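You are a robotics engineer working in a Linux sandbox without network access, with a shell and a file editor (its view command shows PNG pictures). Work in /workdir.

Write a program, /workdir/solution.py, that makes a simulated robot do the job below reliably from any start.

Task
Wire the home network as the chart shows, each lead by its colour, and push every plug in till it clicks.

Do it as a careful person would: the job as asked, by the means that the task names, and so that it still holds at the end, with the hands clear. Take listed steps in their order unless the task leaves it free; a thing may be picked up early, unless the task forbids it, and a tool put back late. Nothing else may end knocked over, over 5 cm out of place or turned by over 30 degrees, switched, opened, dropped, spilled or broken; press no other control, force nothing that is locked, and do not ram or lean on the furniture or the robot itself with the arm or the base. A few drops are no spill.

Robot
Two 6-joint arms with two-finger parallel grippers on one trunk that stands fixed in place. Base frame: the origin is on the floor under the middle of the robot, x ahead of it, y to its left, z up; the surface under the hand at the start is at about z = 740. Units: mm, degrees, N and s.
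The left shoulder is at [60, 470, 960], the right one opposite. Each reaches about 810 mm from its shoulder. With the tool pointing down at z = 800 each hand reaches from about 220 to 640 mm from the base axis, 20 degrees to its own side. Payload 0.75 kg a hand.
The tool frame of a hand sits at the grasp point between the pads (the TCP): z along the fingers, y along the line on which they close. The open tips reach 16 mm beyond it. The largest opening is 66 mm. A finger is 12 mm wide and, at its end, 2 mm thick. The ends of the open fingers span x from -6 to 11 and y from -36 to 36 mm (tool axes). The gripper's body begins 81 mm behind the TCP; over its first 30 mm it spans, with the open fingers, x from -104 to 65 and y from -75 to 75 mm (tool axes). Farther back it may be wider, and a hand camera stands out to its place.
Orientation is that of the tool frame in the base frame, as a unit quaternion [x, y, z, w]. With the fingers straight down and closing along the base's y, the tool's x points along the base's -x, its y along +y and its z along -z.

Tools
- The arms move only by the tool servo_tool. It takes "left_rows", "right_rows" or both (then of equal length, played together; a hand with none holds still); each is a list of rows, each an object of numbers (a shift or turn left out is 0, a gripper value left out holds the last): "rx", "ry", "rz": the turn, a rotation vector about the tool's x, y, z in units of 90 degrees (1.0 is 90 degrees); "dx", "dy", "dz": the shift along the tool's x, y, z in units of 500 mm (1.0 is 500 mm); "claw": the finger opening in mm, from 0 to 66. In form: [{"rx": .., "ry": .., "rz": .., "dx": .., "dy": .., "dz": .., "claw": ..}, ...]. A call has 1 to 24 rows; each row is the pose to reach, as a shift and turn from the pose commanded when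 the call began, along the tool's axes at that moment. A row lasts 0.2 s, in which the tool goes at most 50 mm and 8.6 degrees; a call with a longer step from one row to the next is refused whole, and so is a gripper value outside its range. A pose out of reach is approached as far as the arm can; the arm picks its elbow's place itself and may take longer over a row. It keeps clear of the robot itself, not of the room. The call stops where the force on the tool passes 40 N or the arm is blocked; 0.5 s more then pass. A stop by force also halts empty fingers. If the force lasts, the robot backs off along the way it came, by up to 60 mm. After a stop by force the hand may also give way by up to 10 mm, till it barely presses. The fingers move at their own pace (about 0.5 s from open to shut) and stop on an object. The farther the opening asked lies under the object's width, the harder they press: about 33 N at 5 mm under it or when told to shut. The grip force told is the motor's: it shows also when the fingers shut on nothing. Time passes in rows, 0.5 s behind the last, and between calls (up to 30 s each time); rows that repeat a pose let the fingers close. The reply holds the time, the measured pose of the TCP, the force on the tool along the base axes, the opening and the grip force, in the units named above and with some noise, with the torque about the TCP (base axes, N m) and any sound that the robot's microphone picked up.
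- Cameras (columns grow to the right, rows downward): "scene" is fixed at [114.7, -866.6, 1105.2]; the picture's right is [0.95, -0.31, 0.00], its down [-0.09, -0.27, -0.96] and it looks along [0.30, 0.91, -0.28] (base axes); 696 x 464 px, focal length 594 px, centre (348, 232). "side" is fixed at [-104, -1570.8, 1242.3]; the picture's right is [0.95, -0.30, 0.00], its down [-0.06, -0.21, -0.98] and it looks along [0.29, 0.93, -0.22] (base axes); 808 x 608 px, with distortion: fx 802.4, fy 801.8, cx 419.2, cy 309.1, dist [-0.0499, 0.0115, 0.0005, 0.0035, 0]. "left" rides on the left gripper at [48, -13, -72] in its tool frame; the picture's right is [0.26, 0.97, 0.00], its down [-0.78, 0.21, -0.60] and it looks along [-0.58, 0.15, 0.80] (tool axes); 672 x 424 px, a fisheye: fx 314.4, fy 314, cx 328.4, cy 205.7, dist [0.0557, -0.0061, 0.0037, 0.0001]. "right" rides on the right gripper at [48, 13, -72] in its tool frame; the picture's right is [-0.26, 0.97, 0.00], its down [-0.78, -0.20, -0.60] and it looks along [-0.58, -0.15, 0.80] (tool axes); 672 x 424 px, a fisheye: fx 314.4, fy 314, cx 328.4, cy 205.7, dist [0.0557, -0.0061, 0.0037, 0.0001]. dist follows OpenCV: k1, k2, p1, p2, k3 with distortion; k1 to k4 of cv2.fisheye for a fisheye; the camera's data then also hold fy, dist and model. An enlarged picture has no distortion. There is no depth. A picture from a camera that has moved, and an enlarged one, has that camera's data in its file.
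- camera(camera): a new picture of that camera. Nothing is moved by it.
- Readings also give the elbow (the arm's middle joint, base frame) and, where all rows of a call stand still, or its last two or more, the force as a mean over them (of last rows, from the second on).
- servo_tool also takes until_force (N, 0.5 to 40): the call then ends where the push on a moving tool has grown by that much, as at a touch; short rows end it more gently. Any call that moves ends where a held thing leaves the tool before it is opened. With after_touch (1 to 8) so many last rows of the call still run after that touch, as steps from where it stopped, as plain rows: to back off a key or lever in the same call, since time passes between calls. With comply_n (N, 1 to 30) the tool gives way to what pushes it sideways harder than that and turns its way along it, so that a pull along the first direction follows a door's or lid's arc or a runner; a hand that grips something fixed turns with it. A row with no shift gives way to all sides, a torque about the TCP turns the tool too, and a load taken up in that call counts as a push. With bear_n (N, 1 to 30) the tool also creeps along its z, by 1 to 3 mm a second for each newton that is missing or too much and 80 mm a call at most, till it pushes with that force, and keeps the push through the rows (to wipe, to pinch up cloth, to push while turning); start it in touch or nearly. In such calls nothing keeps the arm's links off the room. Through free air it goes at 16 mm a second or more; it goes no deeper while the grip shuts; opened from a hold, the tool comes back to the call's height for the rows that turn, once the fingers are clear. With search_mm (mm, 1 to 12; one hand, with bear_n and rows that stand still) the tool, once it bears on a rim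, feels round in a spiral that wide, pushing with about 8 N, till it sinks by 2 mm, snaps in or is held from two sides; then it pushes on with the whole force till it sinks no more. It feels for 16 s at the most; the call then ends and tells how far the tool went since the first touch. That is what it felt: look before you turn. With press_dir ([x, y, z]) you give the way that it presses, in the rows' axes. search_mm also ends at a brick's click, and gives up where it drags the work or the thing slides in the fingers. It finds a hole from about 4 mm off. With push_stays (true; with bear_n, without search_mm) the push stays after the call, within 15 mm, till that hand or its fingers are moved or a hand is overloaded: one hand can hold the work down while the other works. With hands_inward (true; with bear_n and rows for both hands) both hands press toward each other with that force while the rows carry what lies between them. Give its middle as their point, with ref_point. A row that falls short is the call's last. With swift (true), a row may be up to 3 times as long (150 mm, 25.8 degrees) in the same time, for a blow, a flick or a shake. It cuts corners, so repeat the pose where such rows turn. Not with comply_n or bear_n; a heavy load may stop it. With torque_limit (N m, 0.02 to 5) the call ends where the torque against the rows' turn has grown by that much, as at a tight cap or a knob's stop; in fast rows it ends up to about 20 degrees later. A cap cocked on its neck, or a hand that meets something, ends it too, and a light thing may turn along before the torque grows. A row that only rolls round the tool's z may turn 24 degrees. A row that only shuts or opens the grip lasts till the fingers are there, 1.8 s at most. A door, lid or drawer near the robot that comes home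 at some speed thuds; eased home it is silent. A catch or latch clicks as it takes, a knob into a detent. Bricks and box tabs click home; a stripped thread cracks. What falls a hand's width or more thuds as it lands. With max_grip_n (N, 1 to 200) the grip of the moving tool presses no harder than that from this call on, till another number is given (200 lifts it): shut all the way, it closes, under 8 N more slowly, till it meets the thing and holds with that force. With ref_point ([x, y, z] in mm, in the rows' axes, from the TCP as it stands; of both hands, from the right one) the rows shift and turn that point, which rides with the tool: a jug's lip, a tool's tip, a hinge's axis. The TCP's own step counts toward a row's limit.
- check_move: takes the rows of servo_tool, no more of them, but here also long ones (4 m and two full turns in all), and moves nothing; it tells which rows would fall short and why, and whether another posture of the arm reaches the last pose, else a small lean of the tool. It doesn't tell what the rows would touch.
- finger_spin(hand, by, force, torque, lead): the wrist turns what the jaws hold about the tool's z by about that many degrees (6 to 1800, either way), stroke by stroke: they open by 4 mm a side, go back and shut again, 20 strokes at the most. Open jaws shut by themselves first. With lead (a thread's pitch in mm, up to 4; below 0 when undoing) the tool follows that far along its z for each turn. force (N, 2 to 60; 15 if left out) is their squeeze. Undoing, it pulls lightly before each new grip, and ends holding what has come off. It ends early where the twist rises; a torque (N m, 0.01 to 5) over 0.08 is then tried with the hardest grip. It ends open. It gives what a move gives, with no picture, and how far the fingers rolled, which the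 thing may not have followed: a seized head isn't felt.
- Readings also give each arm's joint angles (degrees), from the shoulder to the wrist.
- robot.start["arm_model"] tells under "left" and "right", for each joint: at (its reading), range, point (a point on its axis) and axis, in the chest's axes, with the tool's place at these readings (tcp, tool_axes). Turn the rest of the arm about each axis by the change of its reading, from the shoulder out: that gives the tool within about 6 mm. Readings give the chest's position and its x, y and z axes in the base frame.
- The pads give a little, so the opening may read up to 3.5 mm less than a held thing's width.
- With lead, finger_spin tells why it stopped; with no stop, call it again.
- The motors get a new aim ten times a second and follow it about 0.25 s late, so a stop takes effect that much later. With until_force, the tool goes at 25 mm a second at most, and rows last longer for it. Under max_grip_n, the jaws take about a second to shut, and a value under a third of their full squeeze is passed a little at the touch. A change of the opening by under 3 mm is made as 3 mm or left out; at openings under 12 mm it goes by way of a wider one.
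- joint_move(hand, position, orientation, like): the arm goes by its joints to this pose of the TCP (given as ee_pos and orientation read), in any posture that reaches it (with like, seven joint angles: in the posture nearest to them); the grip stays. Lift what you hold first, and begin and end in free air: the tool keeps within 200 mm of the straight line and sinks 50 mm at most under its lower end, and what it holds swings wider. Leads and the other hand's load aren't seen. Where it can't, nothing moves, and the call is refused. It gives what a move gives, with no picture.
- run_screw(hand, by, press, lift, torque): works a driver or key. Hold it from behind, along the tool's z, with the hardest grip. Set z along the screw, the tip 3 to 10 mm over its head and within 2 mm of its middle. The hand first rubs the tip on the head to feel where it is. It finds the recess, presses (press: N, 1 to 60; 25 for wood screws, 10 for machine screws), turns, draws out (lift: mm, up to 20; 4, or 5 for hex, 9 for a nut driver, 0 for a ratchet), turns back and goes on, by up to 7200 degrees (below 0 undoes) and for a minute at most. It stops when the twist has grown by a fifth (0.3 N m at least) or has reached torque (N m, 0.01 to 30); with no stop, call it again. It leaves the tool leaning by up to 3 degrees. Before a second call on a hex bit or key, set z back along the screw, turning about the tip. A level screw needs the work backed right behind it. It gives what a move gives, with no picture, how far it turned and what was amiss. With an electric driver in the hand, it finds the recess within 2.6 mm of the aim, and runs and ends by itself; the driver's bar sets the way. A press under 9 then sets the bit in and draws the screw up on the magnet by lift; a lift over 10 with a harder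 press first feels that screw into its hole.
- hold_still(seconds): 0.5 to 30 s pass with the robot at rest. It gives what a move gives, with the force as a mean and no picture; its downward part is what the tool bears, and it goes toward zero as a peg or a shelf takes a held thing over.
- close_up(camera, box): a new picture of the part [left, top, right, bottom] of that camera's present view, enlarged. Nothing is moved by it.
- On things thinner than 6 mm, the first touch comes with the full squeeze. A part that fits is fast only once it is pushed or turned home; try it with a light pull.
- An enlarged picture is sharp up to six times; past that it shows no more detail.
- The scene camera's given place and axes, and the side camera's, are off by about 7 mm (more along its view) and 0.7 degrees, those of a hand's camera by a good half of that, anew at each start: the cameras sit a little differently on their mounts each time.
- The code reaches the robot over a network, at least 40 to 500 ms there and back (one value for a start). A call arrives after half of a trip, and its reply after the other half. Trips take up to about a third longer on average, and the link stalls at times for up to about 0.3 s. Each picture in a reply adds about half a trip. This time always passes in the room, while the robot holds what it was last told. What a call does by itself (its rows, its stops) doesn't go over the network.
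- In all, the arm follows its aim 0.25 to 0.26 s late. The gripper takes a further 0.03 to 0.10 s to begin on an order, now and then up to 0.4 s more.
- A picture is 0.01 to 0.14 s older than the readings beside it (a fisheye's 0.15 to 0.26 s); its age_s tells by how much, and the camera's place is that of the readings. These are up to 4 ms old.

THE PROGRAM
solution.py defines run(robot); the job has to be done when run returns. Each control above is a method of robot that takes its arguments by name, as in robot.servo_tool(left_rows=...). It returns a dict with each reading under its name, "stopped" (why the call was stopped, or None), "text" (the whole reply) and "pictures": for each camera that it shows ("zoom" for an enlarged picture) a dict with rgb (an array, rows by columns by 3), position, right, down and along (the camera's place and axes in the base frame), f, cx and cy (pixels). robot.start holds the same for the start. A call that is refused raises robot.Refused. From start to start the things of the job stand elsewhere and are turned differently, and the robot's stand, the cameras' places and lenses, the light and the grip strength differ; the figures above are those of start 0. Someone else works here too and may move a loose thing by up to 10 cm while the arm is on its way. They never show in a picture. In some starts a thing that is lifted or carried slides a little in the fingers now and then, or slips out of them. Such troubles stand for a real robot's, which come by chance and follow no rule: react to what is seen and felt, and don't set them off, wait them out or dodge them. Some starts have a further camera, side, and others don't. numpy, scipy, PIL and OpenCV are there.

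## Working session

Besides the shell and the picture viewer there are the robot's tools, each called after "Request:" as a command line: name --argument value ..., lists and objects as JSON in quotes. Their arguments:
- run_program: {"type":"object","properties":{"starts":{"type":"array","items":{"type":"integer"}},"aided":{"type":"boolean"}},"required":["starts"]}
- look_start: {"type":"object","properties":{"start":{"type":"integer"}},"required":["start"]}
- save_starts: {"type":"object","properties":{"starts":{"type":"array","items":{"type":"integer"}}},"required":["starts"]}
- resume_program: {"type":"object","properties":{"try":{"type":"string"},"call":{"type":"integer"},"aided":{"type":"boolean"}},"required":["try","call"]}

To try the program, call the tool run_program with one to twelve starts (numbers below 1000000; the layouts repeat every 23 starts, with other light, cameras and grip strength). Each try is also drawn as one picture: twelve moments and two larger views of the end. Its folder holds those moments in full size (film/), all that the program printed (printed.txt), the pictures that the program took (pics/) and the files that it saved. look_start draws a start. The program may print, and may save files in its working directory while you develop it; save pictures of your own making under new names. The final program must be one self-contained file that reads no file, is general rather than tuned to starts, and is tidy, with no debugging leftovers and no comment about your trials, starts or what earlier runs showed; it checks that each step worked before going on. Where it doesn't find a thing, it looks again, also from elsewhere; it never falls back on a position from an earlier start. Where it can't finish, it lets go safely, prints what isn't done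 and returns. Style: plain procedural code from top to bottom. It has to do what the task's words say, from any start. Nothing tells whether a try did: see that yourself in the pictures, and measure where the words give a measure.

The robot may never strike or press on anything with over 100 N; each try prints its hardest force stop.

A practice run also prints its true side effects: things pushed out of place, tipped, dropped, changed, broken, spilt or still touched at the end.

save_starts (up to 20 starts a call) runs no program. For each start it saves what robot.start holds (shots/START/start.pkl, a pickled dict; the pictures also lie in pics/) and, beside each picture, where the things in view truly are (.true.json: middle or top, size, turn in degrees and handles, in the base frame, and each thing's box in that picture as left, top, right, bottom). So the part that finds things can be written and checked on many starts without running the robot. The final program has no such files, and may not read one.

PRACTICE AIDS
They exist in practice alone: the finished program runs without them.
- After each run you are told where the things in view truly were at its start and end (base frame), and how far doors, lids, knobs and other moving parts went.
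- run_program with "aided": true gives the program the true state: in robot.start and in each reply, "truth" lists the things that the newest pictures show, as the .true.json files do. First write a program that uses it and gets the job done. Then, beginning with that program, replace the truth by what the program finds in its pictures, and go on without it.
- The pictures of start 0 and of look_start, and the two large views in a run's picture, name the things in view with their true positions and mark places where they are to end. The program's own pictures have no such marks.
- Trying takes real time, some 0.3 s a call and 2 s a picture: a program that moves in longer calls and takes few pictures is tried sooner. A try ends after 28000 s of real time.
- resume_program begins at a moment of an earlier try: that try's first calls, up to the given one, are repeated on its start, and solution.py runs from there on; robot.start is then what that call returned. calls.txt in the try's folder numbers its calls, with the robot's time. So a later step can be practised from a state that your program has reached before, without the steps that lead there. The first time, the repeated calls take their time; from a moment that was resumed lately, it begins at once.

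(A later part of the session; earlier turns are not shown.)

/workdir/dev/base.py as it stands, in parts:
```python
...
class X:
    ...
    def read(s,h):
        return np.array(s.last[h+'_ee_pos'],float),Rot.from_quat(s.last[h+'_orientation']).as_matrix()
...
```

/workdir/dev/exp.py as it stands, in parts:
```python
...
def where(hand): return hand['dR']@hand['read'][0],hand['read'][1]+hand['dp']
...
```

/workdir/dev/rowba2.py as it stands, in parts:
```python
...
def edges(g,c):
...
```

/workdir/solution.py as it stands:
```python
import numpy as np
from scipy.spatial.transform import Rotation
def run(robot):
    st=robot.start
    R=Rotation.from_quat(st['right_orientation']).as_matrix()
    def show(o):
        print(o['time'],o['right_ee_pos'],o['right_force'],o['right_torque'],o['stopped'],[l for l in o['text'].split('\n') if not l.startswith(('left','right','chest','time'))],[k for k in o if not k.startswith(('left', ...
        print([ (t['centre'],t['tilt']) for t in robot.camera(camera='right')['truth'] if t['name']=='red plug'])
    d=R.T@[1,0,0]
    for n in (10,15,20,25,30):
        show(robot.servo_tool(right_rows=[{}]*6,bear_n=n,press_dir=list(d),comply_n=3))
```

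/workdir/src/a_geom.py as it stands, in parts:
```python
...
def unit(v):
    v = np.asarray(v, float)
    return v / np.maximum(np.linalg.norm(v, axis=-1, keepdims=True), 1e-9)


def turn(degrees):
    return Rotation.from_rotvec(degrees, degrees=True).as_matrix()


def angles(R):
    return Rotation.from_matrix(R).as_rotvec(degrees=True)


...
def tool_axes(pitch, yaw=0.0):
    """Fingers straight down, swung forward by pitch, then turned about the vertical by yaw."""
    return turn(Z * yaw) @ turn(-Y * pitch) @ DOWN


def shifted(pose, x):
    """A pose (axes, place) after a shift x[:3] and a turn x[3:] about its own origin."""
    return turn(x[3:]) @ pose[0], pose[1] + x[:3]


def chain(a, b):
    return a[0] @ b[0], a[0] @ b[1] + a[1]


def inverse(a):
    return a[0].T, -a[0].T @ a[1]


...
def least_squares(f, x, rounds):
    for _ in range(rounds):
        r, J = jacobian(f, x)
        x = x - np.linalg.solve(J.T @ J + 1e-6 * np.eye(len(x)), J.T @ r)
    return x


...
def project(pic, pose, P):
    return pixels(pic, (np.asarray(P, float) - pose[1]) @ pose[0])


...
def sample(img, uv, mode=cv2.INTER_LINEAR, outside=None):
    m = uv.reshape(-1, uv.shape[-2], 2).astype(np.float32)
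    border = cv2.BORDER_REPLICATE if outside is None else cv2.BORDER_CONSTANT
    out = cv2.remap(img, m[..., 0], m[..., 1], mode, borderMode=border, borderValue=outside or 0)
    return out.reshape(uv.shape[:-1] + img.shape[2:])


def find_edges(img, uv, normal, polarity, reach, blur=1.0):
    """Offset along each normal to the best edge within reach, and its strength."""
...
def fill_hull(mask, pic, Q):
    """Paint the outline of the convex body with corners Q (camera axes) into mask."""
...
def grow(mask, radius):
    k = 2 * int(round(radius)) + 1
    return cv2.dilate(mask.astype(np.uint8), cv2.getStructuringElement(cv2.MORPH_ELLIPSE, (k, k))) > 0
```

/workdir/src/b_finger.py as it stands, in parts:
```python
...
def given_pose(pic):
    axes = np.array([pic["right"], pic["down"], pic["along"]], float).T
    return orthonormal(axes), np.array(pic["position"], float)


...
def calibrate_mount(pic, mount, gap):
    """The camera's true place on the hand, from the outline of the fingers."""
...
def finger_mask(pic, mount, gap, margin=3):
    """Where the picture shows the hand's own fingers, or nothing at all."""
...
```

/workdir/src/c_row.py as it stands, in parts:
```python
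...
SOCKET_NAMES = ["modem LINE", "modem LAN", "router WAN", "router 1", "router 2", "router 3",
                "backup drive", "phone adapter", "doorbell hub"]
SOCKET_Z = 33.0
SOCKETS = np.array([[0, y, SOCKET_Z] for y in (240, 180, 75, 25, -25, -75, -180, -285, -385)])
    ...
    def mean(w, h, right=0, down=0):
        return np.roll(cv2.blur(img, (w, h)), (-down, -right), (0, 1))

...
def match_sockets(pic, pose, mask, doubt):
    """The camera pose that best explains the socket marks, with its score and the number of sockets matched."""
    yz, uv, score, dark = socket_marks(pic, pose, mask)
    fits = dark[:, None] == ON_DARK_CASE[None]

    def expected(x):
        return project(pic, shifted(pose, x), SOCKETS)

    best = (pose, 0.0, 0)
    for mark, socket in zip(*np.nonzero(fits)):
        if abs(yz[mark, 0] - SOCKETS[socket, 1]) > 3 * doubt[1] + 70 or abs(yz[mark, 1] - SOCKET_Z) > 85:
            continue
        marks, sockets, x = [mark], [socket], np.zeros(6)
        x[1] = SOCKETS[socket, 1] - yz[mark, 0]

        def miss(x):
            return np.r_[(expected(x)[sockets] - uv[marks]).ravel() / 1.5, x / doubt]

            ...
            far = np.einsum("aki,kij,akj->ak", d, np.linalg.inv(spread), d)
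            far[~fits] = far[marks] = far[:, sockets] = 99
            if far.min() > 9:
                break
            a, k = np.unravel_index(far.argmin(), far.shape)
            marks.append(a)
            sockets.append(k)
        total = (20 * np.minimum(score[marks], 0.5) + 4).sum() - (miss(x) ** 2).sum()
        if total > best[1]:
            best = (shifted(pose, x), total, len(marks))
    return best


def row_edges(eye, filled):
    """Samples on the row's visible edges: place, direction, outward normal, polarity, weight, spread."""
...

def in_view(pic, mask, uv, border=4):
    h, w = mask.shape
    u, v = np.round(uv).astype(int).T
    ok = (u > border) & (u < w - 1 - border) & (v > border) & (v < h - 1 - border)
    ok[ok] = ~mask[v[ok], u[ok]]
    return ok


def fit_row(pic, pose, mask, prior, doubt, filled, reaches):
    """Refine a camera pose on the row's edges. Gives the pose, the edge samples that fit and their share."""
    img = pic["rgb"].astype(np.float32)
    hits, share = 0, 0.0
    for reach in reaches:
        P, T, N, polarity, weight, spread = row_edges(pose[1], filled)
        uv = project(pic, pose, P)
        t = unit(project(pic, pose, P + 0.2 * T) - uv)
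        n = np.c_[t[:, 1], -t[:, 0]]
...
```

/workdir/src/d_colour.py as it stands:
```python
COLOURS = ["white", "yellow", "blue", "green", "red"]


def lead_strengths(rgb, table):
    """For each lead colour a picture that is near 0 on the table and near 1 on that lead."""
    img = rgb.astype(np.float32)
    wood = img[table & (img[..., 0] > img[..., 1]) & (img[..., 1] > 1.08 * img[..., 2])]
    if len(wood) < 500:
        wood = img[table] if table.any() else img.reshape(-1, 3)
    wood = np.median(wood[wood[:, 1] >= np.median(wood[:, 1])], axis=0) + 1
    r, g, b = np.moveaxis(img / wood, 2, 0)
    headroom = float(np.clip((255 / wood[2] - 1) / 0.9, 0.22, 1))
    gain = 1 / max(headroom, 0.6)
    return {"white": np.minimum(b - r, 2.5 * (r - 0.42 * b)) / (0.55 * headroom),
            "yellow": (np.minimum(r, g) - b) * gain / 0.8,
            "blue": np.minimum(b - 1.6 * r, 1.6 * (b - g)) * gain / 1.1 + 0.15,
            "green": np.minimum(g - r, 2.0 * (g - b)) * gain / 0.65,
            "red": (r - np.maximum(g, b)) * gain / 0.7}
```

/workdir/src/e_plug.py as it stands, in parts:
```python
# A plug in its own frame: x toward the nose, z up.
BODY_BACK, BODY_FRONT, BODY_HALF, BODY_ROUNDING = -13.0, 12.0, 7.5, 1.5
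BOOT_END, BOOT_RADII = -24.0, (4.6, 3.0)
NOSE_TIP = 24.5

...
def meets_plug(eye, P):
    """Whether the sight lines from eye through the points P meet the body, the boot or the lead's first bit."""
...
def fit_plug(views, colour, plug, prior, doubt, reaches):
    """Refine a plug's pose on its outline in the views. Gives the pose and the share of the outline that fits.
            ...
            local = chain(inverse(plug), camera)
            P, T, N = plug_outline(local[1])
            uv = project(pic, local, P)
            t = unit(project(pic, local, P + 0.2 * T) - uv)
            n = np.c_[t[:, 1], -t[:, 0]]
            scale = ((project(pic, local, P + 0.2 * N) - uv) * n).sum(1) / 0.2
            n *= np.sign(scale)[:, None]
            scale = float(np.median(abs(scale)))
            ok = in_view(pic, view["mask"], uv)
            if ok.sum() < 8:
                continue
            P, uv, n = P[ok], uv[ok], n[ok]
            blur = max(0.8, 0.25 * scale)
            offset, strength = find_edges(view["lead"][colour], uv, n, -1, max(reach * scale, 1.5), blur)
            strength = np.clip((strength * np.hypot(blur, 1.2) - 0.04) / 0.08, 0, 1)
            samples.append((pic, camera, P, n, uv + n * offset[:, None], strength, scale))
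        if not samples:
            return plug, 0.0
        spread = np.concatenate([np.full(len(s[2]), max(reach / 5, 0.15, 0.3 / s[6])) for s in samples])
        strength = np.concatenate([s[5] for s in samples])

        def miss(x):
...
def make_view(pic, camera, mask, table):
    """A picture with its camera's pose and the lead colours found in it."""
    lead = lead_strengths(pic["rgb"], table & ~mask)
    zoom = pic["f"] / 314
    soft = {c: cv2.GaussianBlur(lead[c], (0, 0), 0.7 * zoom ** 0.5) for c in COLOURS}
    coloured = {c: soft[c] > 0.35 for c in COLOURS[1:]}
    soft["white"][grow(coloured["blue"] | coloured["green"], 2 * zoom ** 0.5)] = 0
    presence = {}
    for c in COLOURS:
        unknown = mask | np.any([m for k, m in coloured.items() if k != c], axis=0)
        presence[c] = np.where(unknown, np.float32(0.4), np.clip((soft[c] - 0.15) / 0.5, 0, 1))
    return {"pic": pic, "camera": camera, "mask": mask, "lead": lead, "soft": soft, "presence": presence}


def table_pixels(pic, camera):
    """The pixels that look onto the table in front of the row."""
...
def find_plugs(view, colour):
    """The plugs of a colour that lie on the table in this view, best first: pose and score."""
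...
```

View /workdir/viz/a.png

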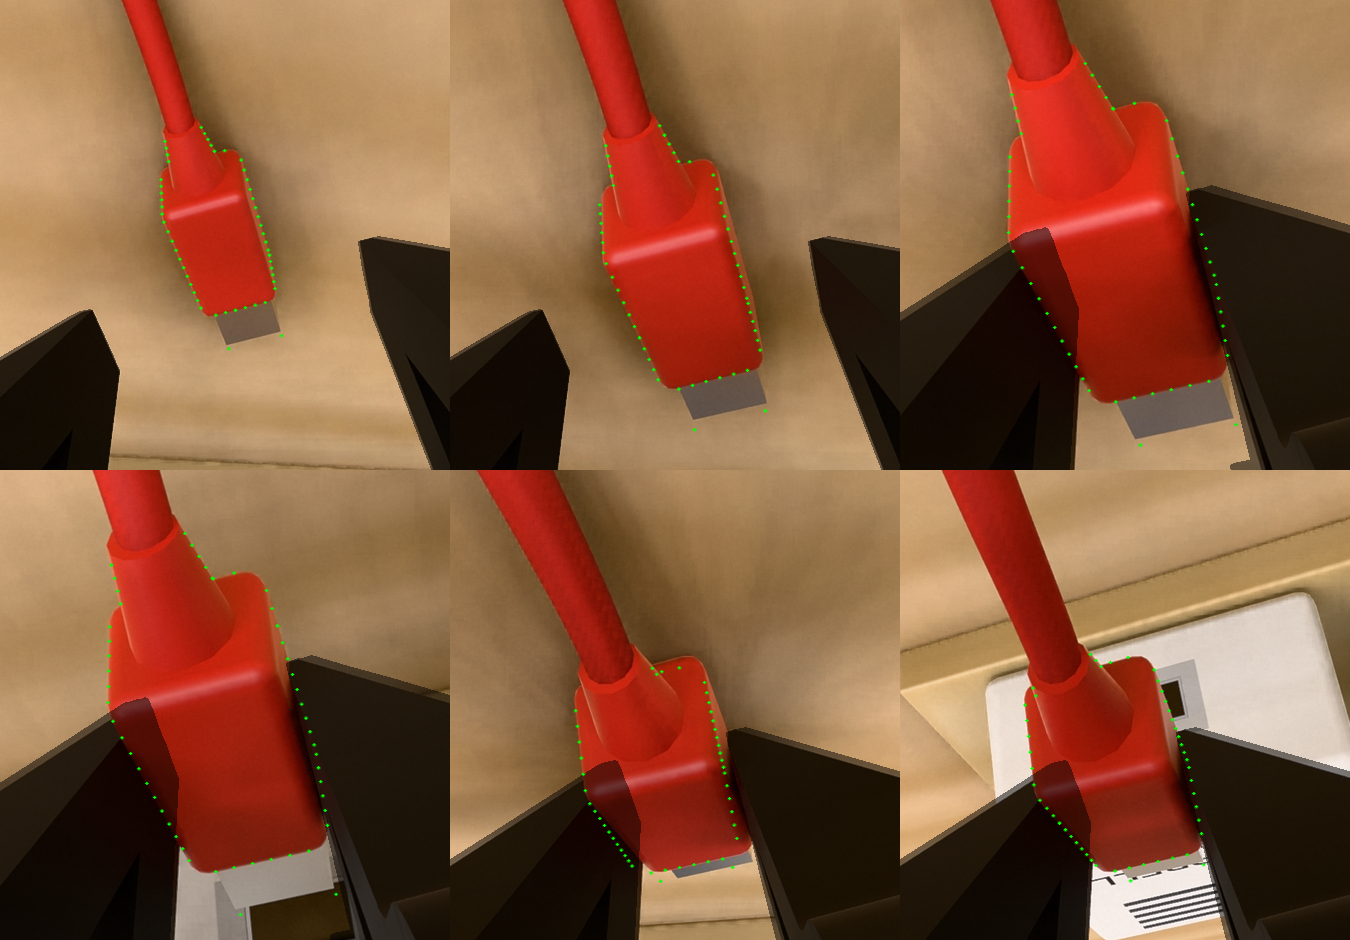

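```bash
cd /workdir && python3 - <<'E'
import re
s=open('src/c_row.py').read()
s=s[:s.index('def fit_row')]+'''def fit_row(shots, pose, prior, doubt, filled, reaches):
    """Refine a camera pose on the row's edges in its shots (picture, mask).

    Gives the pose, the number of edge samples that fit and their share.
    """
    hits, share = 0, 0.0
    for reach in reaches:
        P, T, N, polarity, weight, spread = row_edges(pose[1], filled)
        samples = []
        for pic, mask in shots:
            zoom = pic["f"] / 314
            uv = project(pic, pose, P)
            t = unit(project(pic, pose, P + 0.2 * T) - uv)
            n = np.c_[t[:, 1], -t[:, 0]]
            scale = ((project(pic, pose, P + 0.2 * N) - uv) * n).sum(1) / 0.2
            n *= np.sign(scale)[:, None]
            ok = in_view(mask, uv) & ((P - pose[1]) @ pose[0][:, 2] > 10) & ((abs(scale) > 0.6) | (polarity == 0))
            if ok.sum() < 4:
                continue
            offset, strength = find_edges(pic["rgb"].astype(np.float32), uv[ok], n[ok], polarity[ok],
                                          reach * zoom, 0.8 * zoom ** 0.5)
            near = np.clip(200 / np.linalg.norm(P[ok] - pose[1], axis=1), 0, 1)
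            trust = weight[ok] * near * np.clip(strength / 6, 0, 1) * (strength > 2)
            samples.append((pic, P[ok], n[ok], uv[ok] + n[ok] * offset[:, None], trust, spread[ok] * zoom ** 0.6))
        if sum(len(s[1]) for s in samples) < 12:
            return pose, 0, 0.0
        trust = np.concatenate([s[4] for s in samples])

        def miss(x):
            return np.concatenate([((project(pic, shifted(pose, x), Q) - found) * n).sum(1) / width
                                   for pic, Q, n, found, _, width in samples]) / max(1, reach / 2)

        def stray(x):
            R, p = shifted(pose, x)
            return np.r_[p - prior[1], angles(R @ prior[0].T)] / doubt

        x = np.zeros(6)
        for _ in range(3):
            w = 0.5 * trust / np.sqrt(1 + miss(x) ** 2)
            x = least_squares(lambda x: np.r_[miss(x) * w, stray(x)], x, 1)
        good = (abs(miss(x)) < 2.2) & (trust > 0)
        hits, share = int(good.sum()), float(good.mean())
        pose = shifted(pose, x)
    return pose, hits, share


def locate(shots, prior, doubt, filled):
    """The camera's pose in the row's frame: the best of the guesses, each refined on the edges."""
    guesses = [prior] + match_sockets(shots[0][0], prior, shots[0][1], doubt)
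    fits = [fit_row(shots[:1], guess, prior, doubt, filled, (8, 5, 3, 2)) for guess in guesses]
    best = max(fits, key=lambda fit: fit[1] * fit[2])
    return fit_row(shots, best[0], prior, doubt, filled, (2, 1.5))


'''
s=s.replace('def in_view(pic, mask, uv, border=4)','def in_view(mask, uv, border=4)')
s=s.replace('''"""The camera pose that best explains the socket marks, with its score and the number of sockets matched."""''','''"""The few camera poses that best explain the socket marks."""''')
s=s.replace("    best = (pose, 0.0, 0)\n","    matches = []\n")
s=s.replace('''        if total > best[1]:
            best = (shifted(pose, x), total, len(marks))
    return best
''','''        matches.append((total, x))
    best = []
    for total, x in sorted(matches, key=lambda m: -m[0]):
        if total > 0 and len(best) < 3 and all(np.linalg.norm(x[:3] - other[:3]) > 8 for other in best):
            best.append(x)
    return [shifted(pose, x) for x in best]
''')
open('src/c_row.py','w').write(s)
s=open('src/e_plug.py').read()
s=s.replace("-13.0, 12.0, 7.5, 1.5","-14.0, 12.0, 7.5, 2.0").replace("(4.6, 3.0)","(4.75, 3.0)").replace("NOSE_TIP = 24.5","NOSE_TIP = 24.0").replace('in_view(pic, view["mask"], uv)','in_view(view["mask"], uv)')
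s=s.replace('lead = lead_strengths(pic["rgb"], table & ~mask)','lead, brightness = lead_strengths(pic["rgb"], table & ~mask)')
s=s.replace('''    return {"pic": pic, "camera": camera, "mask": mask, "lead": lead, "soft": soft, "presence": presence}''','''    hue = {c: lead[c] * (2.0 if c in ("white", "blue") else 1.3) / (brightness + 0.15) for c in COLOURS}
    return {"pic": pic, "camera": camera, "mask": mask, "hue": hue, "soft": soft, "presence": presence}''').replace('view["lead"][colour]','view["hue"][colour]')
open('src/e_plug.py','w').write(s)
s=open('src/d_colour.py').read()
s=s.replace('that is near 0 on the table and near 1 on that lead."""','that is near 0 on the table and near 1 on that lead; and the brightness."""')
s=s.replace('    return {"white"','    lead = {"white"').replace('* gain / 0.7}\n','* gain / 0.7}\n    return lead, np.maximum(np.maximum(r, g), b)\n')
open('src/d_colour.py','w').write(s)
E
cat > src/f_arm.py <<'E'
TABLE_HEIGHT = 740.0
CARRY_HEIGHT = 80.0
FREE_HEIGHT = 120.0


def note(hand, reply):
    name = hand["name"]
    hand["read"] = (Rotation.from_quat(reply[name + "_orientation"]).as_matrix(), np.array(reply[name + "_ee_pos"], float))
    hand["gap"] = reply[name + "_finger_gap"]
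    hand["force"] = np.array(reply[name + "_force"], float)


def make_hand(robot, name):
    """What is known of one arm. Its readings give the tool's pose in the row's frame by a turn and a shift."""
    model = robot.start["arm_model"][name]
    chest = np.array(robot.start["chest position"], float)
    shoulder, elbow, wrist, tcp = (np.array(p, float) for p in (*(model["point"][k] for k in (1, 3, 5)), model["tcp"]))
    hand = {"robot": robot, "name": name, "side": 1 if name == "left" else -1, "shoulder": chest + shoulder,
            "links": np.linalg.norm([elbow - shoulder, wrist - elbow, tcp - wrist], axis=1),
            "turn": np.eye(3), "shift": np.array([-500.0, 0, -TABLE_HEIGHT]), "held": None}
    note(hand, robot.start)
    pic = robot.start["pictures"][name]
    hand["mount"] = calibrate_mount(pic, chain(inverse(hand["read"]), given_pose(pic)), hand["gap"])
    return hand


def tool_pose(hand):
    return hand["turn"] @ hand["read"][0], hand["read"][1] + hand["shift"]


def from_base(hand, place, pitch):
    """A tool pose that is given in the base frame, in the row's frame."""
    return hand["turn"] @ tool_axes(pitch), np.array(place, float) + hand["shift"]


def strain(hand, pose):
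    """How awkward a tool pose is for the arm; infinite where it is out of reach."""
    R, p = hand["turn"].T @ pose[0], pose[1] - hand["shift"]
    upper, fore, last = hand["links"]
    span = p - last * R[:, 2] - hand["shoulder"]
    length = np.linalg.norm(span)
    slack = upper + fore - length
    if slack < 14 or length < 150 or span[0] < 40:
        return np.inf
    side = unit(np.cross(Z, span))
    dip = np.degrees(np.arccos((fore ** 2 + length ** 2 - upper ** 2) / (2 * fore * length)))
    forearm = turn(side * dip) @ span / length
    M = np.c_[np.cross(side, forearm), side, forearm].T @ R
    roll, bend, spin = np.degrees([np.arctan2(M[1, 2], M[0, 2]), np.arccos(M[2, 2]), np.arctan2(M[2, 1], -M[2, 0])])
    if abs(spin) > 163 or abs(roll) > 135 or bend > 115:
        return np.inf
    return (max(0, 55 - slack) / 25) ** 2 + (max(0, 24 - bend) / 12) ** 2 + (max(0, abs(roll) - 70) / 30) ** 2


def send(hand, rows, **options):
    reply = hand["robot"].servo_tool(**{hand["name"] + "_rows": rows}, **options)
    note(hand, reply)
    return reply


def nudge(hand, shift, spin=(0, 0, 0), pace=30.0, **options):
    """Shift and turn the tool, both given in the row's axes. Gives the last reply."""
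    shift, spin = np.array(shift, float), np.array(spin, float)
    count = int(max(1, np.ceil(np.linalg.norm(shift) / pace), np.ceil(np.linalg.norm(spin) / 6)))
    parts = int(np.ceil(count / 23))
    count = int(np.ceil(count / parts))
    for _ in range(parts):
        R = tool_pose(hand)[0]
        whole = np.r_[R.T @ shift / 500, R.T @ spin / 90] / parts
        rows = [dict(zip(("dx", "dy", "dz", "rx", "ry", "rz"), (whole * k / count).tolist())) for k in range(1, count + 1)]
        reply = send(hand, rows + rows[-1:], **options)
        if reply["stopped"]:
            break
    return reply


def go(hand, pose, within, tries=4, **options):
    """Bring the tool to a pose, making up for the joints' give. False where the move was stopped."""
    for k in range(tries):
        R, p = tool_pose(hand)
        shift, spin = pose[1] - p, angles(pose[0] @ R.T)
        if np.linalg.norm(spin) < max(1.0, within / 3):
            if np.linalg.norm(shift) < within:
                break
            spin = spin * (k == 0)
        if nudge(hand, shift, spin, **options)["stopped"]:
            return False
    return True


def travel(hand, pose, height, within=6.0, pace=40.0):
    """Go to a pose without sinking under height on the way there."""
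    R, p = tool_pose(hand)
    if p[2] < height - 12 and not go(hand, (R, np.r_[p[:2], height]), 12, 2, pace=min(pace, 20)):
        return False
    if pose[1][2] < height - 12 and not go(hand, (pose[0], np.r_[pose[1][:2], height]), 12, 2, pace=pace):
        return False
    return go(hand, pose, within, 3, pace=pace)


def set_fingers(hand, opening):
    send(hand, [{"claw": float(opening)}] * 3)


def take_picture(hand, around=None, size=200):
    """A picture of the hand's camera, or an enlarged one around a point of the row's frame."""
    if around is None:
        hand["lens"] = hand["robot"].camera(camera=hand["name"])["pictures"][hand["name"]]
        return hand["lens"]
    h, w = hand["lens"]["rgb"].shape[:2]
    uv = project(hand["lens"], chain(tool_pose(hand), hand["mount"]), around)
    left, top = np.clip(uv - size / 2, 0, [w - size, h - size]).astype(int).tolist()
    return hand["robot"].close_up(camera=hand["name"], box=[left, top, left + size, top + size])["pictures"]["zoom"]


def hand_view(hand, pic):
    camera = chain(tool_pose(hand), hand["mount"])
    mask = finger_mask(pic, hand["mount"], hand["gap"] + 1.2 * (hand["gap"] < 18), 1.5)
    return make_view(pic, camera, mask, table_pixels(pic, camera))


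def row_mask(hand, pic):
    """What hides the row in a picture: the fingers, the held plug and whatever has a lead's colour."""
    mask = finger_mask(pic, hand["mount"], hand["gap"]).astype(np.uint8)
    rgb = cv2.blur(pic["rgb"], (3, 3)).astype(np.float32)
    mask |= (rgb.min(2) < 0.27 * rgb.max(2)) & (rgb.max(2) > 90)
    if hand["held"] is not None:
        R, p = chain(inverse(hand["mount"]), hand["held"])
        for x0, x1, half in ((BODY_BACK, BODY_FRONT, BODY_HALF), (0, NOSE_TIP, 5), (-60, 0, 4.5)):
            corners = np.array([[x, y, z] for x in (x0, x1) for y in (-half, half) for z in (-half, half)])
            fill_hull(mask, pic, corners @ R.T + p)
    return grow(mask, 1.5 * pic["f"] / 314)


def look(hand, filled, doubt=(5, 5, 5, 1.5, 1.5, 1.5), around=None, size=200, least=30):
    """Take a picture, and an enlarged one if asked, and correct the tool's pose on the row where that is seen."""
    pics = [take_picture(hand)]
    if around is not None:
        pics.append(take_picture(hand, around, size))
    prior = chain(tool_pose(hand), hand["mount"])
    camera, hits, share = locate([(pic, row_mask(hand, pic)) for pic in pics], prior, np.array(doubt, float), filled)
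    located = hits >= least and share > 0.6
    if located:
        R, p = chain(camera, inverse(hand["mount"]))
        hand["turn"], hand["shift"] = R @ hand["read"][0].T, p - hand["read"][1]
    return pics, located


def park(hand):
    """Open fingers, high up on the hand's own side."""
    travel(hand, from_base(hand, [290, 310 * hand["side"], 1000], 0), FREE_HEIGHT, 15, 45)
    if hand["gap"] < 60:
        set_fingers(hand, 66)


def find_row(hands):
    """Find where the row of devices stands, for each hand in turn."""
    doubt = (30, 90, 10, 3, 3, 3)
    for hand in hands:
        park(hand)
    for hand in hands:
        for x, y, z, pitch in ((340, 90, 900, 30), (320, 200, 920, 25), (300, 40, 950, 25), (360, 140, 860, 32)):
            travel(hand, from_base(hand, [x, y * hand["side"], z], pitch), FREE_HEIGHT, 12)
            located = look(hand, [], doubt, least=110)[1]
            if located:
                break
        park(hand)
        if not located:
            return False
        hands[-1]["shift"] = hand["shift"].copy()
        doubt = (12, 12, 10, 3, 3, 3)
    return True


E
cat > src/g_work.py <<'E'
PITCHES = (10, 16, 22, 28, 34, 40)
BEST_GRIP = {"along": -1.0, "tip": 1.5, "opening": 30.0}


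def heading(pose):
    return float(np.degrees(np.arctan2(pose[0][1, 0], pose[0][0, 0])))


def level(pose):
    return turn(Z * heading(pose)), np.r_[pose[1][:2], BODY_HALF]


def grip_pose(grip, pitch, backward=False):
    """The tool in the frame of a plug that it grips: the pads' middle at along, their lowest corner at tip."""
    s, c = np.sin(np.radians(pitch)), np.cos(np.radians(pitch))
    ahead = (11 * s - 3.9 * c) * (-1 if backward else 1)
    height = grip["tip"] - BODY_HALF + 16.2 * c + max(8.7 * s, -0.9 * s)
    return tool_axes(pitch, 180 * backward), np.array([grip["along"] - ahead, 0, height])


def hover_pose(tool):
    """Where the hand looks at a plug from before it goes down to this tool pose."""
    return tool[0], tool[1] + 55 * Z + 22 * unit(tool[0][:, 0] * [1, 1, 0])


def seated(socket):
    return np.eye(3), SOCKETS[socket] - BODY_FRONT * X


def crowding(views, plug, grip):
    """The share of the room that a grip needs which other leads and plugs take up."""
    inner = grip["opening"] / 2
    beside = [[x * (5.5 + 0.2 * (z - grip["tip"])), side * y, z - BODY_HALF]
              for side in (-1, 1) for x in np.linspace(-1, 1, 5) for z in (grip["tip"] + 3, 12, 17)
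              for y in np.linspace(BODY_HALF + 2.5, inner + 2 + 0.3 * z, 4)]
    above = [[x, y, BODY_HALF + 2] for x in np.linspace(-8, 8, 7) for y in (-5, 0, 5)]
    P = np.array(beside + above) + grip["along"] * X
    taken = np.full(len(P), np.inf)
    for view in views:
        local = chain(inverse(plug["pose"]), view["camera"])
        uv = project(view["pic"], local, P)
        others = np.max([sample(view["soft"][c], uv[None])[0] for c in COLOURS[1:] if c != plug["colour"]], axis=0)
        if plug["colour"] != "white":
            own = sample(view["soft"][plug["colour"]], uv[None])[0]
            inside = meets_plug(local[1], P - 2 * np.sign(P) * Y) | meets_plug(local[1], P)
            others = np.maximum(others, own * ~inside)
        seen = in_view(view["mask"], uv)
        taken[seen] = np.minimum(taken[seen], others[seen] > 0.35)
    return float(np.where(np.isinf(taken), 0.1, taken).mean())


def choose_grip(views, plug):
    """The grip that meets the least of other leads, and what it costs."""
    options = []
    for along, dislike in ((-1, 0), (2, 0.1), (-5, 0.2), (-9, 0.8), (7, 1.5), (-14, 2.2), (13, 2.5), (-18, 3.5)):
        for tip in (1.5, 5.5):
            for opening in (30.0, 22.0):
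                grip = {"along": float(along), "tip": tip, "opening": opening}
                options.append((25 * crowding(views, plug, grip) + dislike + 0.5 * (tip > 2) + 0.2 * (opening < 25), grip))
    return min(options, key=lambda option: option[0])


def pick_up(hand, plug, pitch, backward, filled):
    """Grip a plug and lift it. The plug's pose in the tool frame is then in hand["held"]."""
    colour, views = plug["colour"], plug["views"][:1]
    pose = plug["pose"]
    for _ in range(3):
        hover = hover_pose(chain(level(pose), grip_pose(BEST_GRIP, pitch, backward)))
        if not np.isfinite(strain(hand, hover)) or not travel(hand, hover, FREE_HEIGHT, 5):
            return False
        pics, _ = look(hand, filled, around=pose[1], size=150)
        wide, close = (hand_view(hand, pic) for pic in pics)
        near = [f for f in find_plugs(wide, colour) if is_plug(f) and np.linalg.norm(f["pose"][1] - pose[1]) < 45]
        if not near:
            return False
        found = min(near, key=lambda f: np.linalg.norm(f["pose"][1] - pose[1]))["pose"]
        moved = np.linalg.norm(found[1] - pose[1]) > 12 or abs(heading(chain(inverse(pose), found))) > 15
        pose = found
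        if not moved:
            break
        views = []
    pose = fit_plug([close], colour, pose, level(pose), np.array([5, 5, 1.5, 5, 4, 8]), (2.0, 1.2, 0.7, 0.7))[0]
    grip = choose_grip(views + [wide], {"colour": colour, "pose": pose})[1]
    rise = np.clip(pose[1][2] - BODY_HALF - 1, 0, None)
    R, p = chain((level(pose)[0], np.r_[pose[1][:2], BODY_HALF + rise]), grip_pose(grip, pitch, backward))
    if not np.isfinite(strain(hand, (R, p))):
        return False
    set_fingers(hand, grip["opening"])
    if not go(hand, (R, p + 22 * Z), 2.5, 3, pace=15):
        return False
    close = hand_view(hand, take_picture(hand, pose[1], 180))
    again, share = fit_plug([close], colour, pose, pose, np.array([2.5, 2.5, 0.7, 3, 2, 3]), (3.0, 1.5, 0.7, 0.7))
    if share < 0.35:
        return False
    p = p + (again[1] - pose[1]) * [1, 1, 0]
    if not (go(hand, (R, p + 9 * Z), 1.5, 3, pace=8) and go(hand, (R, p), 1.2, 3, pace=6)):
        return False
    expected = chain(inverse(tool_pose(hand)), again)
    set_fingers(hand, 0)
    if not 4 < hand["gap"] < 16.5:
        set_fingers(hand, grip["opening"])
        return False
    hand["held"] = square_in_fingers(expected)
    hand["colour"] = colour
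    out = level(pose)[0][:, 0] * (-25 if grip["along"] < -3 else 0)
    if nudge(hand, out + 12 * Z, pace=10)["stopped"] or nudge(hand, 50 * Z, pace=15)["stopped"]:
        return False
    return True


def square_in_fingers(held):
    """The nearest pose with the plug midway between the pads and its sides flat on them."""
    x = unit(held[0][:, 0] * [1, 0, 1])
    y = Y * np.sign(held[0][1, 1])
    return np.c_[x, y, np.cross(x, y)], held[1] * [1, 0, 1]


def measure_held(hand, pic):
    """Fit the held plug in an enlarged picture. True where its outline was found."""
    view = dict(hand_view(hand, pic), camera=hand["mount"])
    prior = square_in_fingers(hand["held"])
    doubt = np.array([1.5, 0.3, 1.5, 1, 4, 1])
    held, share = fit_plug([view], hand["colour"], prior, prior, doubt, (2.0, 1.0, 0.6, 0.6))
    if share < 0.7:
        for tilt, along in ((0, -4), (0, 4), (-12, 0), (12, 0), (-25, 0), (25, 0)):
            start = chain(prior, (turn(Y * tilt), X * along))
            other = fit_plug([view], hand["colour"], start, start, doubt * [3, 1, 2, 1, 3, 1], (3.0, 2.0, 1.0, 0.6, 0.6))
            if other[1] > share + 0.05:
                held, share = other
    if share > 0.5:
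        hand["held"] = held
    return share > 0.5


def held_pose(hand):
    return chain(tool_pose(hand), hand["held"])


def for_plug(hand, pose):
    """The tool pose that brings the held plug to a pose."""
    return chain(pose, inverse(hand["held"]))


def fit_to_insert(hand, socket):
    """Whether the plug is held well enough, and so that the fingers stay clear of the device."""
    R, p = inverse(hand["held"])
    corners = np.array([[-0.9, 0, 16.2], [8.7, 0, 16.2], [-8, 0, -4]]) @ R.T + p
    return (12.5 < hand["gap"] < 15.5 and -5 < corners[:, 0].max() < BODY_FRONT - 1 and corners[:, 2].min() < 0
            and np.isfinite(strain(hand, for_plug(hand, seated(socket)))))


def line_up(hand, socket):
    """Bring the nose just in front of the socket, in short steps that each take out the sideways error."""
    for gap in (8.0, 5.0, 2.5, 2.5, 2.5, 2.0, 2.0, 1.5, 1.5):
        R, p = held_pose(hand)
        error = SOCKETS[socket] - gap * X - (p + NOSE_TIP * R[:, 0])
        if gap < 3 and error[0] < 2 and np.linalg.norm(error[1:]) < 0.6:
            break
        if nudge(hand, error)["stopped"]:
            return False
    return True


def depth_in(hand):
    """How far the held plug's nose is behind the fronts of the devices."""
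    R, p = held_pose(hand)
    return float((p + NOSE_TIP * R[:, 0])[0])


def press(hand, force, **options):
    way = (tool_pose(hand)[0].T @ X).tolist()
    reply = send(hand, [{}] * 6, bear_n=force, press_dir=way, **options)
    return any(word in str(reply.get("heard", "")) for word in ("snap", "click"))


def push_home(hand, search):
    """Push the lined-up plug in, step by step harder, till it clicks."""
    if search and press(hand, 10, search_mm=3):
        return True
    for force in (8, 13, 18, 24, 30, 34):
        if press(hand, force, comply_n=3):
            return True
        if hand["gap"] < 10 or (force >= 13 and depth_in(hand) < 3.2) or depth_in(hand) < 1.5:
            return False
    return False


def insert(hand, socket, filled):
    """Carry the held plug to a socket and push it home. True once it has clicked."""
    def before(gap, above=0.0):
        return for_plug(hand, (np.eye(3), SOCKETS[socket] + [-NOSE_TIP - gap, 0, above]))

    if not travel(hand, before(45, 28), CARRY_HEIGHT, 5, 25):
        return False
    pics, _ = look(hand, filled, around=held_pose(hand)[1], size=170)
    if not (measure_held(hand, pics[1]) and fit_to_insert(hand, socket)):
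        return False
    for attempt in range(4):
        if not go(hand, before(14, 1), 1.5, 3, pace=12):
            return False
        between = (held_pose(hand)[1] + SOCKETS[socket]) / 2
        pics, _ = look(hand, filled, (2, 2, 2, 0.6, 0.6, 0.6), between, 200)
        measure_held(hand, pics[1])
        if not fit_to_insert(hand, socket):
            return False
        if not go(hand, before(11), 2.5, 2, pace=12) or not line_up(hand, socket):
            return False
        if push_home(hand, attempt > 1):
            return True
        if nudge(hand, -X * (max(depth_in(hand), 0) + 6), pace=6)["stopped"] or nudge(hand, [-18, 0, 10])["stopped"]:
            return False
    return False


def let_go(hand):
    """Open a little and draw the fingers back along themselves."""
    set_fingers(hand, 25)
    hand["held"] = None
    nudge(hand, 45 * unit(Z - tool_pose(hand)[0][:, 2]) + 15 * Z, pace=15)


def put_down(hand, spot):
    """Lay the held plug on the table at a pose."""
    R, p = for_plug(hand, spot)
    lowest = min((R @ [x, 0, 16.2])[2] for x in (-0.9, 8.7)) + p[2]
    p = p + Z * max(1.0, 2.0 - lowest)
    if travel(hand, (R, p + 25 * Z), CARRY_HEIGHT, 5, 25):
        go(hand, (R, p), 2.0, 3, pace=10)
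    let_go(hand)


E
cat > src/h_plan.py <<'E'
LEAD_SPAN = 350.0
JACK = np.array([0.0, 360.0, SOCKET_Z])
MAP_X, MAP_Y = np.arange(-300.0, 0.0, 2.0), np.arange(-700.0, 560.0, 2.0)


def is_plug(found):
    return found["score"] > 0.5 and found["share"] > 0.45 and found["score"] + found["share"] > 1.25


def survey(hands, wiring, filled, closely=False):
    """Look over the table from above. Gives the loose plugs and the views."""
    views = []
    for hand in hands:
        places = [(290, 310, 1000, 0), (290, 50, 1000, 3)]
        if closely:
            places += [(330, 90, 920, 5), (270, 180, 930, -8), (370, 260, 920, 0), (340, 420, 940, 0), (260, 430, 960, -8)]
        for x, y, z, pitch in places:
            pose = from_base(hand, [x, y * hand["side"], z], pitch)
            if np.isfinite(strain(hand, pose)):
                travel(hand, pose, FREE_HEIGHT, 15, 45)
                views.append(hand_view(hand, look(hand, filled, (6, 6, 6, 1.5, 1.5, 1.5), least=60)[0][0]))
        park(hand)
    plugs = []
    for colour, sockets in wiring.items():
        wanted = sum(socket not in filled for socket in sockets)
        found = [dict(f, views=[view]) for view in views if wanted for f in find_plugs(view, colour) if is_plug(f)]
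        found.sort(key=lambda f: -f["score"] - f["share"] + np.linalg.norm(f["pose"][1] - f["views"][0]["camera"][1]) / 600)
        kept = []
        for f in found:
            if len(kept) < wanted and all(np.linalg.norm(f["pose"][1] - g["pose"][1]) > 14 for g in kept):
                kept.append(f)
        plugs += kept
    return plugs, views


def clearance_map(views, plugs, moved):
    """For each place on the table, how far the nearest other lead or plug is."""
    grid = np.stack(np.broadcast_arrays(MAP_X[:, None], MAP_Y[None], 5.0), -1)
    taken = np.zeros(grid.shape[:2], bool)
    for view in views:
        leads = np.any([view["soft"][c] > 0.35 for c in COLOURS[1:] if c != moved["colour"]], axis=0) & ~view["mask"]
        taken |= sample(leads.astype(np.uint8), project(view["pic"], view["camera"], grid), cv2.INTER_NEAREST, 0) > 0
    for plug in plugs:
        if plug is not moved:
            for x in range(-60, 25, 6):
                taken |= np.linalg.norm(grid - (plug["pose"][1] + x * plug["pose"][0][:, 0]), axis=2) < 8
    return 2 * cv2.distanceTransform((~taken).astype(np.uint8), cv2.DIST_L2, 3)


def reach_cost(hand, plug_pose, pitch, backward=False):
    tool = chain(level(plug_pose), grip_pose(BEST_GRIP, pitch, backward))
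    return strain(hand, tool) + 0.3 * strain(hand, hover_pose(tool))


def direct_way(hands, plug_pose, socket):
    """The best hand and pitch to take a plug from the table straight to a socket: cost, hand, pitch."""
    ways = []
    for hand in hands:
        for pitch in PITCHES:
            cost = 1.5 * strain(hand, chain(seated(socket), grip_pose(BEST_GRIP, pitch))) + abs(pitch - 22) / 40
            if np.isfinite(cost):
                cost += reach_cost(hand, plug_pose, pitch)
            ways.append((cost, hand, pitch))
    return min(ways, key=lambda way: way[0])


def resting_places(hands, plug, socket, anchor, clearance):
    """Poses to lay a plug down in, best first, with their costs: clear of other leads and good to go on from."""
    places = []
    table_edge = 265 + hands[0]["shift"][0]
    for x in np.arange(-70, table_edge + 45, -25):
        for y in np.arange(-440, 321, 20):
            if anchor is not None and np.hypot(x - anchor[0], y - anchor[1]) > LEAD_SPAN - 40:
                continue
            for yaw in (0, -25, 25, -60, 60, -95, 95):
                pose = (turn(Z * yaw), np.array([x, y, BODY_HALF]))
                line = pose[1] + np.arange(-30, 26, 8)[:, None] * pose[0][:, 0]
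                room = sample(clearance, np.c_[line[:, 1] - MAP_Y[0], line[:, 0] - MAP_X[0]][None] / 2).min()
                cost = (max(0, 26 - room) / 8) ** 2 + abs(yaw) / 40 + abs(y - SOCKETS[socket, 1]) / 150 + abs(x + 120) / 100
                places.append((cost + np.linalg.norm(pose[1] - plug["pose"][1]) / 300, pose))
    places.sort(key=lambda place: place[0])
    return places


def detour(hands, plug, socket, places, ways):
    """The best of the ways (cost, hand, pitch, backward) to lay a plug nearer: cost, way and place."""
    best = (np.inf, None, None)
    for cost, pose in places:
        if cost >= best[0]:
            break
        first, way = min(((way[0] + reach_cost(way[1], pose, *way[2:]), way) for way in ways), key=lambda w: w[0])
        if cost + first < best[0]:
            total = cost + first + min(direct_way(hands, pose, socket)[0], 12)
            if total < best[0]:
                best = (total, way, pose)
    return best


def assign(plugs, wiring, filled):
    """Give each loose plug its socket, so that a lead doesn't cross itself, and say where the other end is."""
    for colour, sockets in wiring.items():
        free = sorted((s for s in sockets if s not in filled), key=lambda s: SOCKETS[s, 1])
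        ends = sorted((p for p in plugs if p["colour"] == colour), key=lambda p: p["pose"][1][1])
        fixed = [SOCKETS[s] for s in sockets if s in filled] + [JACK] * (len(sockets) == 1)
        if len(ends) == 1:
            free.sort(key=lambda s: abs(SOCKETS[s, 1] - ends[0]["pose"][1][1]))
        for plug, socket in zip(ends, free):
            plug["socket"] = socket
            plug["anchor"] = fixed[0] if fixed else None
            plug["mate"] = next((p["pose"][1] for p in ends if p is not plug), None)


def urgency_cost(plug, plugs):
    """What speaks against taking this plug now."""
    here, there = plug["pose"][1], SOCKETS[plug["socket"]]
    cost = choose_grip(plug["views"], plug)[0] - 1.0 * (plug["anchor"] is not None)
    if plug["mate"] is not None:
        cost += 2.0 * ((here[1] - plug["mate"][1]) * (there[1] - plug["mate"][1]) < 0)
        cost += max(0, np.linalg.norm(there - plug["mate"]) - LEAD_SPAN + 60) / 60
    for other in plugs:
        x, y, _ = other["pose"][1]
        if other is not plug and abs(y - there[1]) < 40:
            cost += 2.0 if x > -110 else 1.0
    return cost


def work_on(hands, plug, plugs, views, filled):
    """Take one plug to its socket, or lay it where that can be done next."""
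    socket = plug["socket"]
    cost, hand, pitch = direct_way(hands, plug["pose"], socket)
    places = resting_places(hands, plug, socket, plug["anchor"], clearance_map(views, plugs, plug))
    backward, spot = False, None
    if cost > 3:
        ways = [(reach_cost(h, plug["pose"], p, b) + b, h, p, b) for h in hands for p in (-10, 0) + PITCHES for b in (False, True)]
        ways = [way for way in ways if np.isfinite(way[0])]
        total, way, place = detour(hands, plug, socket, places, ways) if ways else (np.inf, None, None)
        if total + 1 < cost:
            (_, hand, pitch, backward), spot = way, place
        elif not np.isfinite(cost):
            return
    if pick_up(hand, plug, pitch, backward, filled):
        if spot is None and insert(hand, socket, filled):
            filled.append(socket)
            let_go(hand)
    if hand["held"] is not None and hand["gap"] > 3:
        if spot is None:
            spot = detour(hands, plug, socket, places, [(0, hand, pitch, backward)])[2]
        put_down(hand, level(plug["pose"]) if spot is None else spot)
    hand["held"] = None
    park(hand)


def run(robot):
    hands = [make_hand(robot, "right"), make_hand(robot, "left")]
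    if not find_row(hands):
        print("Not done: the devices were not found, so nothing is plugged in.")
        return
    wiring = read_chart(hands)
    filled, tries = [], {}
    for _ in range(30):
        if len(filled) == len(SOCKETS):
            break
        plugs, views = survey(hands, wiring, filled)
        if not plugs:
            plugs, views = survey(hands, wiring, filled, closely=True)
        if not plugs:
            break
        assign(plugs, wiring, filled)
        plug = min(plugs, key=lambda p: urgency_cost(p, plugs) + 0.7 * tries.get(p["socket"], 0))
        tries[plug["socket"]] = tries.get(plug["socket"], 0) + 1
        work_on(hands, plug, plugs, views, filled)
    for socket, name in enumerate(SOCKET_NAMES):
        if socket not in filled:
            print("Not done: no plug clicked into", name)
E
cat > dev/debug.py <<'E'


# ---- development layer ----
import pickle, time
np.set_printoptions(precision=1,suppress=True,linewidth=220)
DBG=dict(out=None,pics=[],depth=0,t=0,truth=None,O=None,calls=0,events=[])
def say(*a): print(' '*DBG['depth']+f"[{DBG['calls']}]",*a,file=DBG['out'],flush=True)
def fmt(a):
    if isinstance(a,tuple) and len(a)==2 and getattr(a[0],'shape',0)==(3,3): return f"<{a[1]} {angles(a[0])}>"
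    if isinstance(a,dict):
        if 'robot' in a: return a['name']
        if 'colour' in a: return f"{a['colour']}@{a['pose'][1]} h{heading(a['pose']):.0f}"
        if 'along' in a: return str(list(a.values()))
        return '{}'
    if isinstance(a,(list,tuple)): return '['+','.join(fmt(b) for b in a)+']' if len(a)<10 else '[..]'
    if isinstance(a,float): return f'{a:.2f}'
    return str(a)
def wrap(name,after=None,args=True):
    f=globals()[name]
    def g(*a,**k):
        if args: say('>',name,*[fmt(b) for b in a])
        DBG['depth']+=1
        r=f(*a,**k)
        DBG['depth']-=1
        if after: after(r,*a,**k)
        else: say('<',name,fmt(r))
        return r
    globals()[name]=g
def tr_plug(colour,p):
    if not DBG['truth'] or DBG['O'] is None: return ''
    T=[t for t in DBG['truth'] if t['name']==colour+' plug']
    if not T: return ''
    t=min(T,key=lambda t:np.linalg.norm(t['centre']-DBG['O']-p)); return f"TRUE {np.array(t['centre'])-DBG['O']} h{(t['yaw']+270)%360-180} t{t['tilt']}"
def a_send(r,hand,rows,**k):
    DBG['calls']+=1
    extra=[l for l in r['text'].split('\n') if not l.startswith(('left','right','chest','time'))]
    d=tool_pose(hand)[0]@[rows[-1].get(n,0)*500 for n in('dx','dy','dz')]
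    s=f"nose {held_pose(hand)[1]+NOSE_TIP*held_pose(hand)[0][:,0]} {angles(held_pose(hand)[0])}" if hand['held'] is not None else ''
    say('.',hand['name'][0],'d',d,'at',tool_pose(hand)[1],s,'F',hand['force'],'gap',hand['gap'],{a:b for a,b in k.items() if a!='press_dir'} or '','STOP '+str(r['stopped']) if r['stopped'] else '',extra or '',np.array(r[hand['name']+'_joint angles'])[4:].astype(int))
def a_pic(r,hand,around=None,size=0):
    DBG['calls']+=1
    p={k:v for k,v in r.items() if k!='rgb'}; p.update(jpg=cv2.imencode('.png',r['rgb'])[1],cam=hand['name'],mount=hand['mount'],gap=hand['gap'],tool=tool_pose(hand),read=hand['read'],held=hand['held'],truth=DBG['truth'],tag=str(DBG['calls']),colour=hand.get('colour'))
    DBG['pics'].append(p)
def a_look(r,hand,*a,**k):
    for p in DBG['pics'][-len(r[0]):]: p['prior']=p['tool']; p['tool']=tool_pose(hand); p['filled']=list(a[0])
    say('look pic',len(DBG['pics'])-len(r[0]),hand['name'],r[1],DBG['loc'],hand['shift'],angles(hand['turn']))
def a_locate(r,*a): DBG['loc']=(r[1],round(r[2],2))
def a_fit(r,views,colour,*a):
    if views[0]['pic'].get('model')!='fisheye': say('fit pic',len(DBG['pics'])-1,colour,fmt(r[0]),round(r[1],2),tr_plug(colour,r[0][1]) if r[0][1][0]<-20 else '')
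def a_held(r,hand,pic): say('held',r,fmt(held_pose(hand)),tr_plug(hand['colour'],held_pose(hand)[1]))
def a_survey(r,*a,**k):
    for p in r[0]: say('  plug',fmt(p),round(p['score'],2),round(p['share'],2),tr_plug(p['colour'],p['pose'][1]))
def a_grip(r,views,plug):
    if DBG['depth']>0: say('grip',fmt(r))
class Spy:
    def __init__(s,r): s.r=r; s.start=r.start; s.Refused=r.Refused
    def __getattr__(s,n):
        def f(**k):
            o=getattr(s.r,n)(**k)
            if o.get('truth'): DBG['truth']=o['truth']
            return o
        return f
wrap('send',a_send,False); wrap('take_picture',a_pic,False); wrap('look',a_look,False); wrap('locate',a_locate,False)
wrap('fit_plug',a_fit,False); wrap('measure_held',a_held,False); wrap('survey',a_survey,False); wrap('choose_grip',a_grip,False)
wrap('work_on',lambda r,*a:say('< work_on filled',a[-1]),False)
for n in ('pick_up','insert','put_down','push_home'): wrap(n)
wrap('fit_to_insert',args=False)
if 'read_chart' not in globals():
    def read_chart(hands): return dict(white=[0],yellow=[1,2],blue=[3,6],green=[4,7],red=[5,8])
else: wrap('read_chart',lambda r,*a:say('chart',r),False)
_run=run
def run(robot):
    DBG['out']=open('log.txt','w')
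    for t in robot.start.get('truth') or []:
        if t['name']=='white lead':
            c=max(t['corners'],key=lambda c:c[0]); DBG['O']=np.array([c[0]-2,c[1]-360,740.])
    t0=time.process_time()
    try: _run(Spy(robot))
    finally:
        say('cpu',time.process_time()-t0); pickle.dump(dict(pics=DBG['pics'],O=DBG['O']),open('log.pkl','wb'))
E
cat > build.sh <<'E'
#!/bin/sh
cd /workdir; cat src/[a-z]_*.py > solution.py
[ "$1" = final ] || cat dev/debug.py >> solution.py
python3 -m py_compile solution.py
E
chmod +x build.sh; ./build.sh; python3 -c "
import pickle; s=pickle.load(open('shots/0/start.pkl','rb')); print([k for k in s])"; df -h /workdir | tail -1
```

```text
['stopped', 'text', 'time', 'left_ee_pos', 'left_orientation', 'left_force', 'left_torque', 'left_finger_gap', 'left_gripper_force', 'left_joint angles', 'left_elbow', 'right_ee_pos', 'right_orientation', 'right_force', 'right_torque', 'right_finger_gap', 'right_gripper_force', 'right_joint angles', 'right_elbow', 'chest position', 'chest axes', 'pictures', 'arm_model']
/dev/vda        252G  2.6G   79G   4% /
```

Request:
run_program --starts '[0]' --aided true

```text
start 0: the program crashed; ended at 515 s after 343 calls; force stops 3, the hardest at 44 N; side effects: net blue lead b is still touched; picture: runs/010_start0/film.png
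truly, at the start (base frame, mm): yellow lead middle [361.0, 80.0, 743.0]; yellow plug middle [474.0, 135.0, 747.0], turned -90.0 degrees; yellow plug middle [474.0, 25.0, 747.0], turned -90.0 degrees; blue lead middle [301.0, -324.0, 743.0]; blue plug middle [418.0, -279.0, 747.0], turned -95.0 degrees; blue plug middle [409.0, -389.0, 747.0], turned -95.0 degrees; green lead middle [292.0, 174.0, 744.0]; green plug middle [409.0, 217.0, 747.0], turned -96.0 degrees; green plug middle [398.0, 107.0, 748.0], turned -96.0 degrees; red lead middle [318.0, -196.0, 743.0]; red plug middle [392.0, -96.0, 747.0], turned -63.0 degrees; red plug middle [443.0, -193.0, 747.0], turned -63.0 degrees; white lead middle [402.0, 345.0, 748.0]; white plug middle [440.0, 271.0, 747.0], turned -82.0 degrees
truly, at the end (base frame, mm): yellow lead middle [402.0, 164.0, 756.0]; yellow plug middle [513.0, 215.0, 773.0], turned -90.0 degrees; yellow plug middle [513.0, 110.0, 773.0], turned -92.0 degrees; blue lead middle [397.0, -138.0, 752.0]; blue plug middle [409.0, -242.0, 747.0], turned 177.0 degrees; blue plug middle [507.0, -145.0, 774.0], turned -90.0 degrees; green lead middle [298.0, 179.0, 744.0]; green plug middle [409.0, 217.0, 747.0], turned -98.0 degrees; green plug middle [411.0, 118.0, 748.0], turned -95.0 degrees; red lead middle [434.0, -196.0, 763.0]; red plug middle [513.0, -41.0, 773.0], turned -88.0 degrees; red plug middle [513.0, -350.0, 773.0], turned -91.0 degrees; white lead middle [430.0, 337.0, 756.0]; white plug middle [512.0, 275.0, 774.0], turned -90.0 degrees; wiring chart middle [763.0, 70.0, 873.0], turned -86.0 degrees
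Traceback (most recent call last):
  File "solution.py", line 1218, in run
    try: _run(Spy(robot))
         ~~~~^^^^^^^^^^^^
  File "solution.py", line 1137, in run
    work_on(hands, plug, plugs, views, filled)
    ~~~~~~~^^^^^^^^^^^^^^^^^^^^^^^^^^^^^^^^^^^
  File "solution.py", line 1163, in g
    r=f(*a,**k)
  File "solution.py", line 1108, in work_on
    if spot is None and insert(hand, socket, filled):
                        ~~~~~~^^^^^^^^^^^^^^^^^^^^^^
  File "solution.py", line 1163, in g
    r=f(*a,**k)
  File "solution.py", line 943, in insert
    if push_home(hand, attempt > 1):
       ~~~~~~~~~^^^^^^^^^^^^^^^^^^^
  File "solution.py", line 1163, in g
    r=f(*a,**k)
  File "solution.py", line 916, in push_home
    if press(hand, force, comply_n=3):
       ~~~~~^^^^^^^^^^^^^^^^^^^^^^^^^
  File "solution.py", line 907, in press
    reply = send(hand, [{}] * 6, bear_n=force, press_dir=way, **options)
  File "solution.py", line 1163, in g
    r=f(*a,**k)
  File "solution.py", line 617, in send
    reply = hand["robot"].servo_tool(**{hand["name"] + "_rows": rows}, **options)
  File "solution.py", line 1199, in f
    o=getattr(s.r,n)(**k)
Refused: 34 is not a number from 1 to 30
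```

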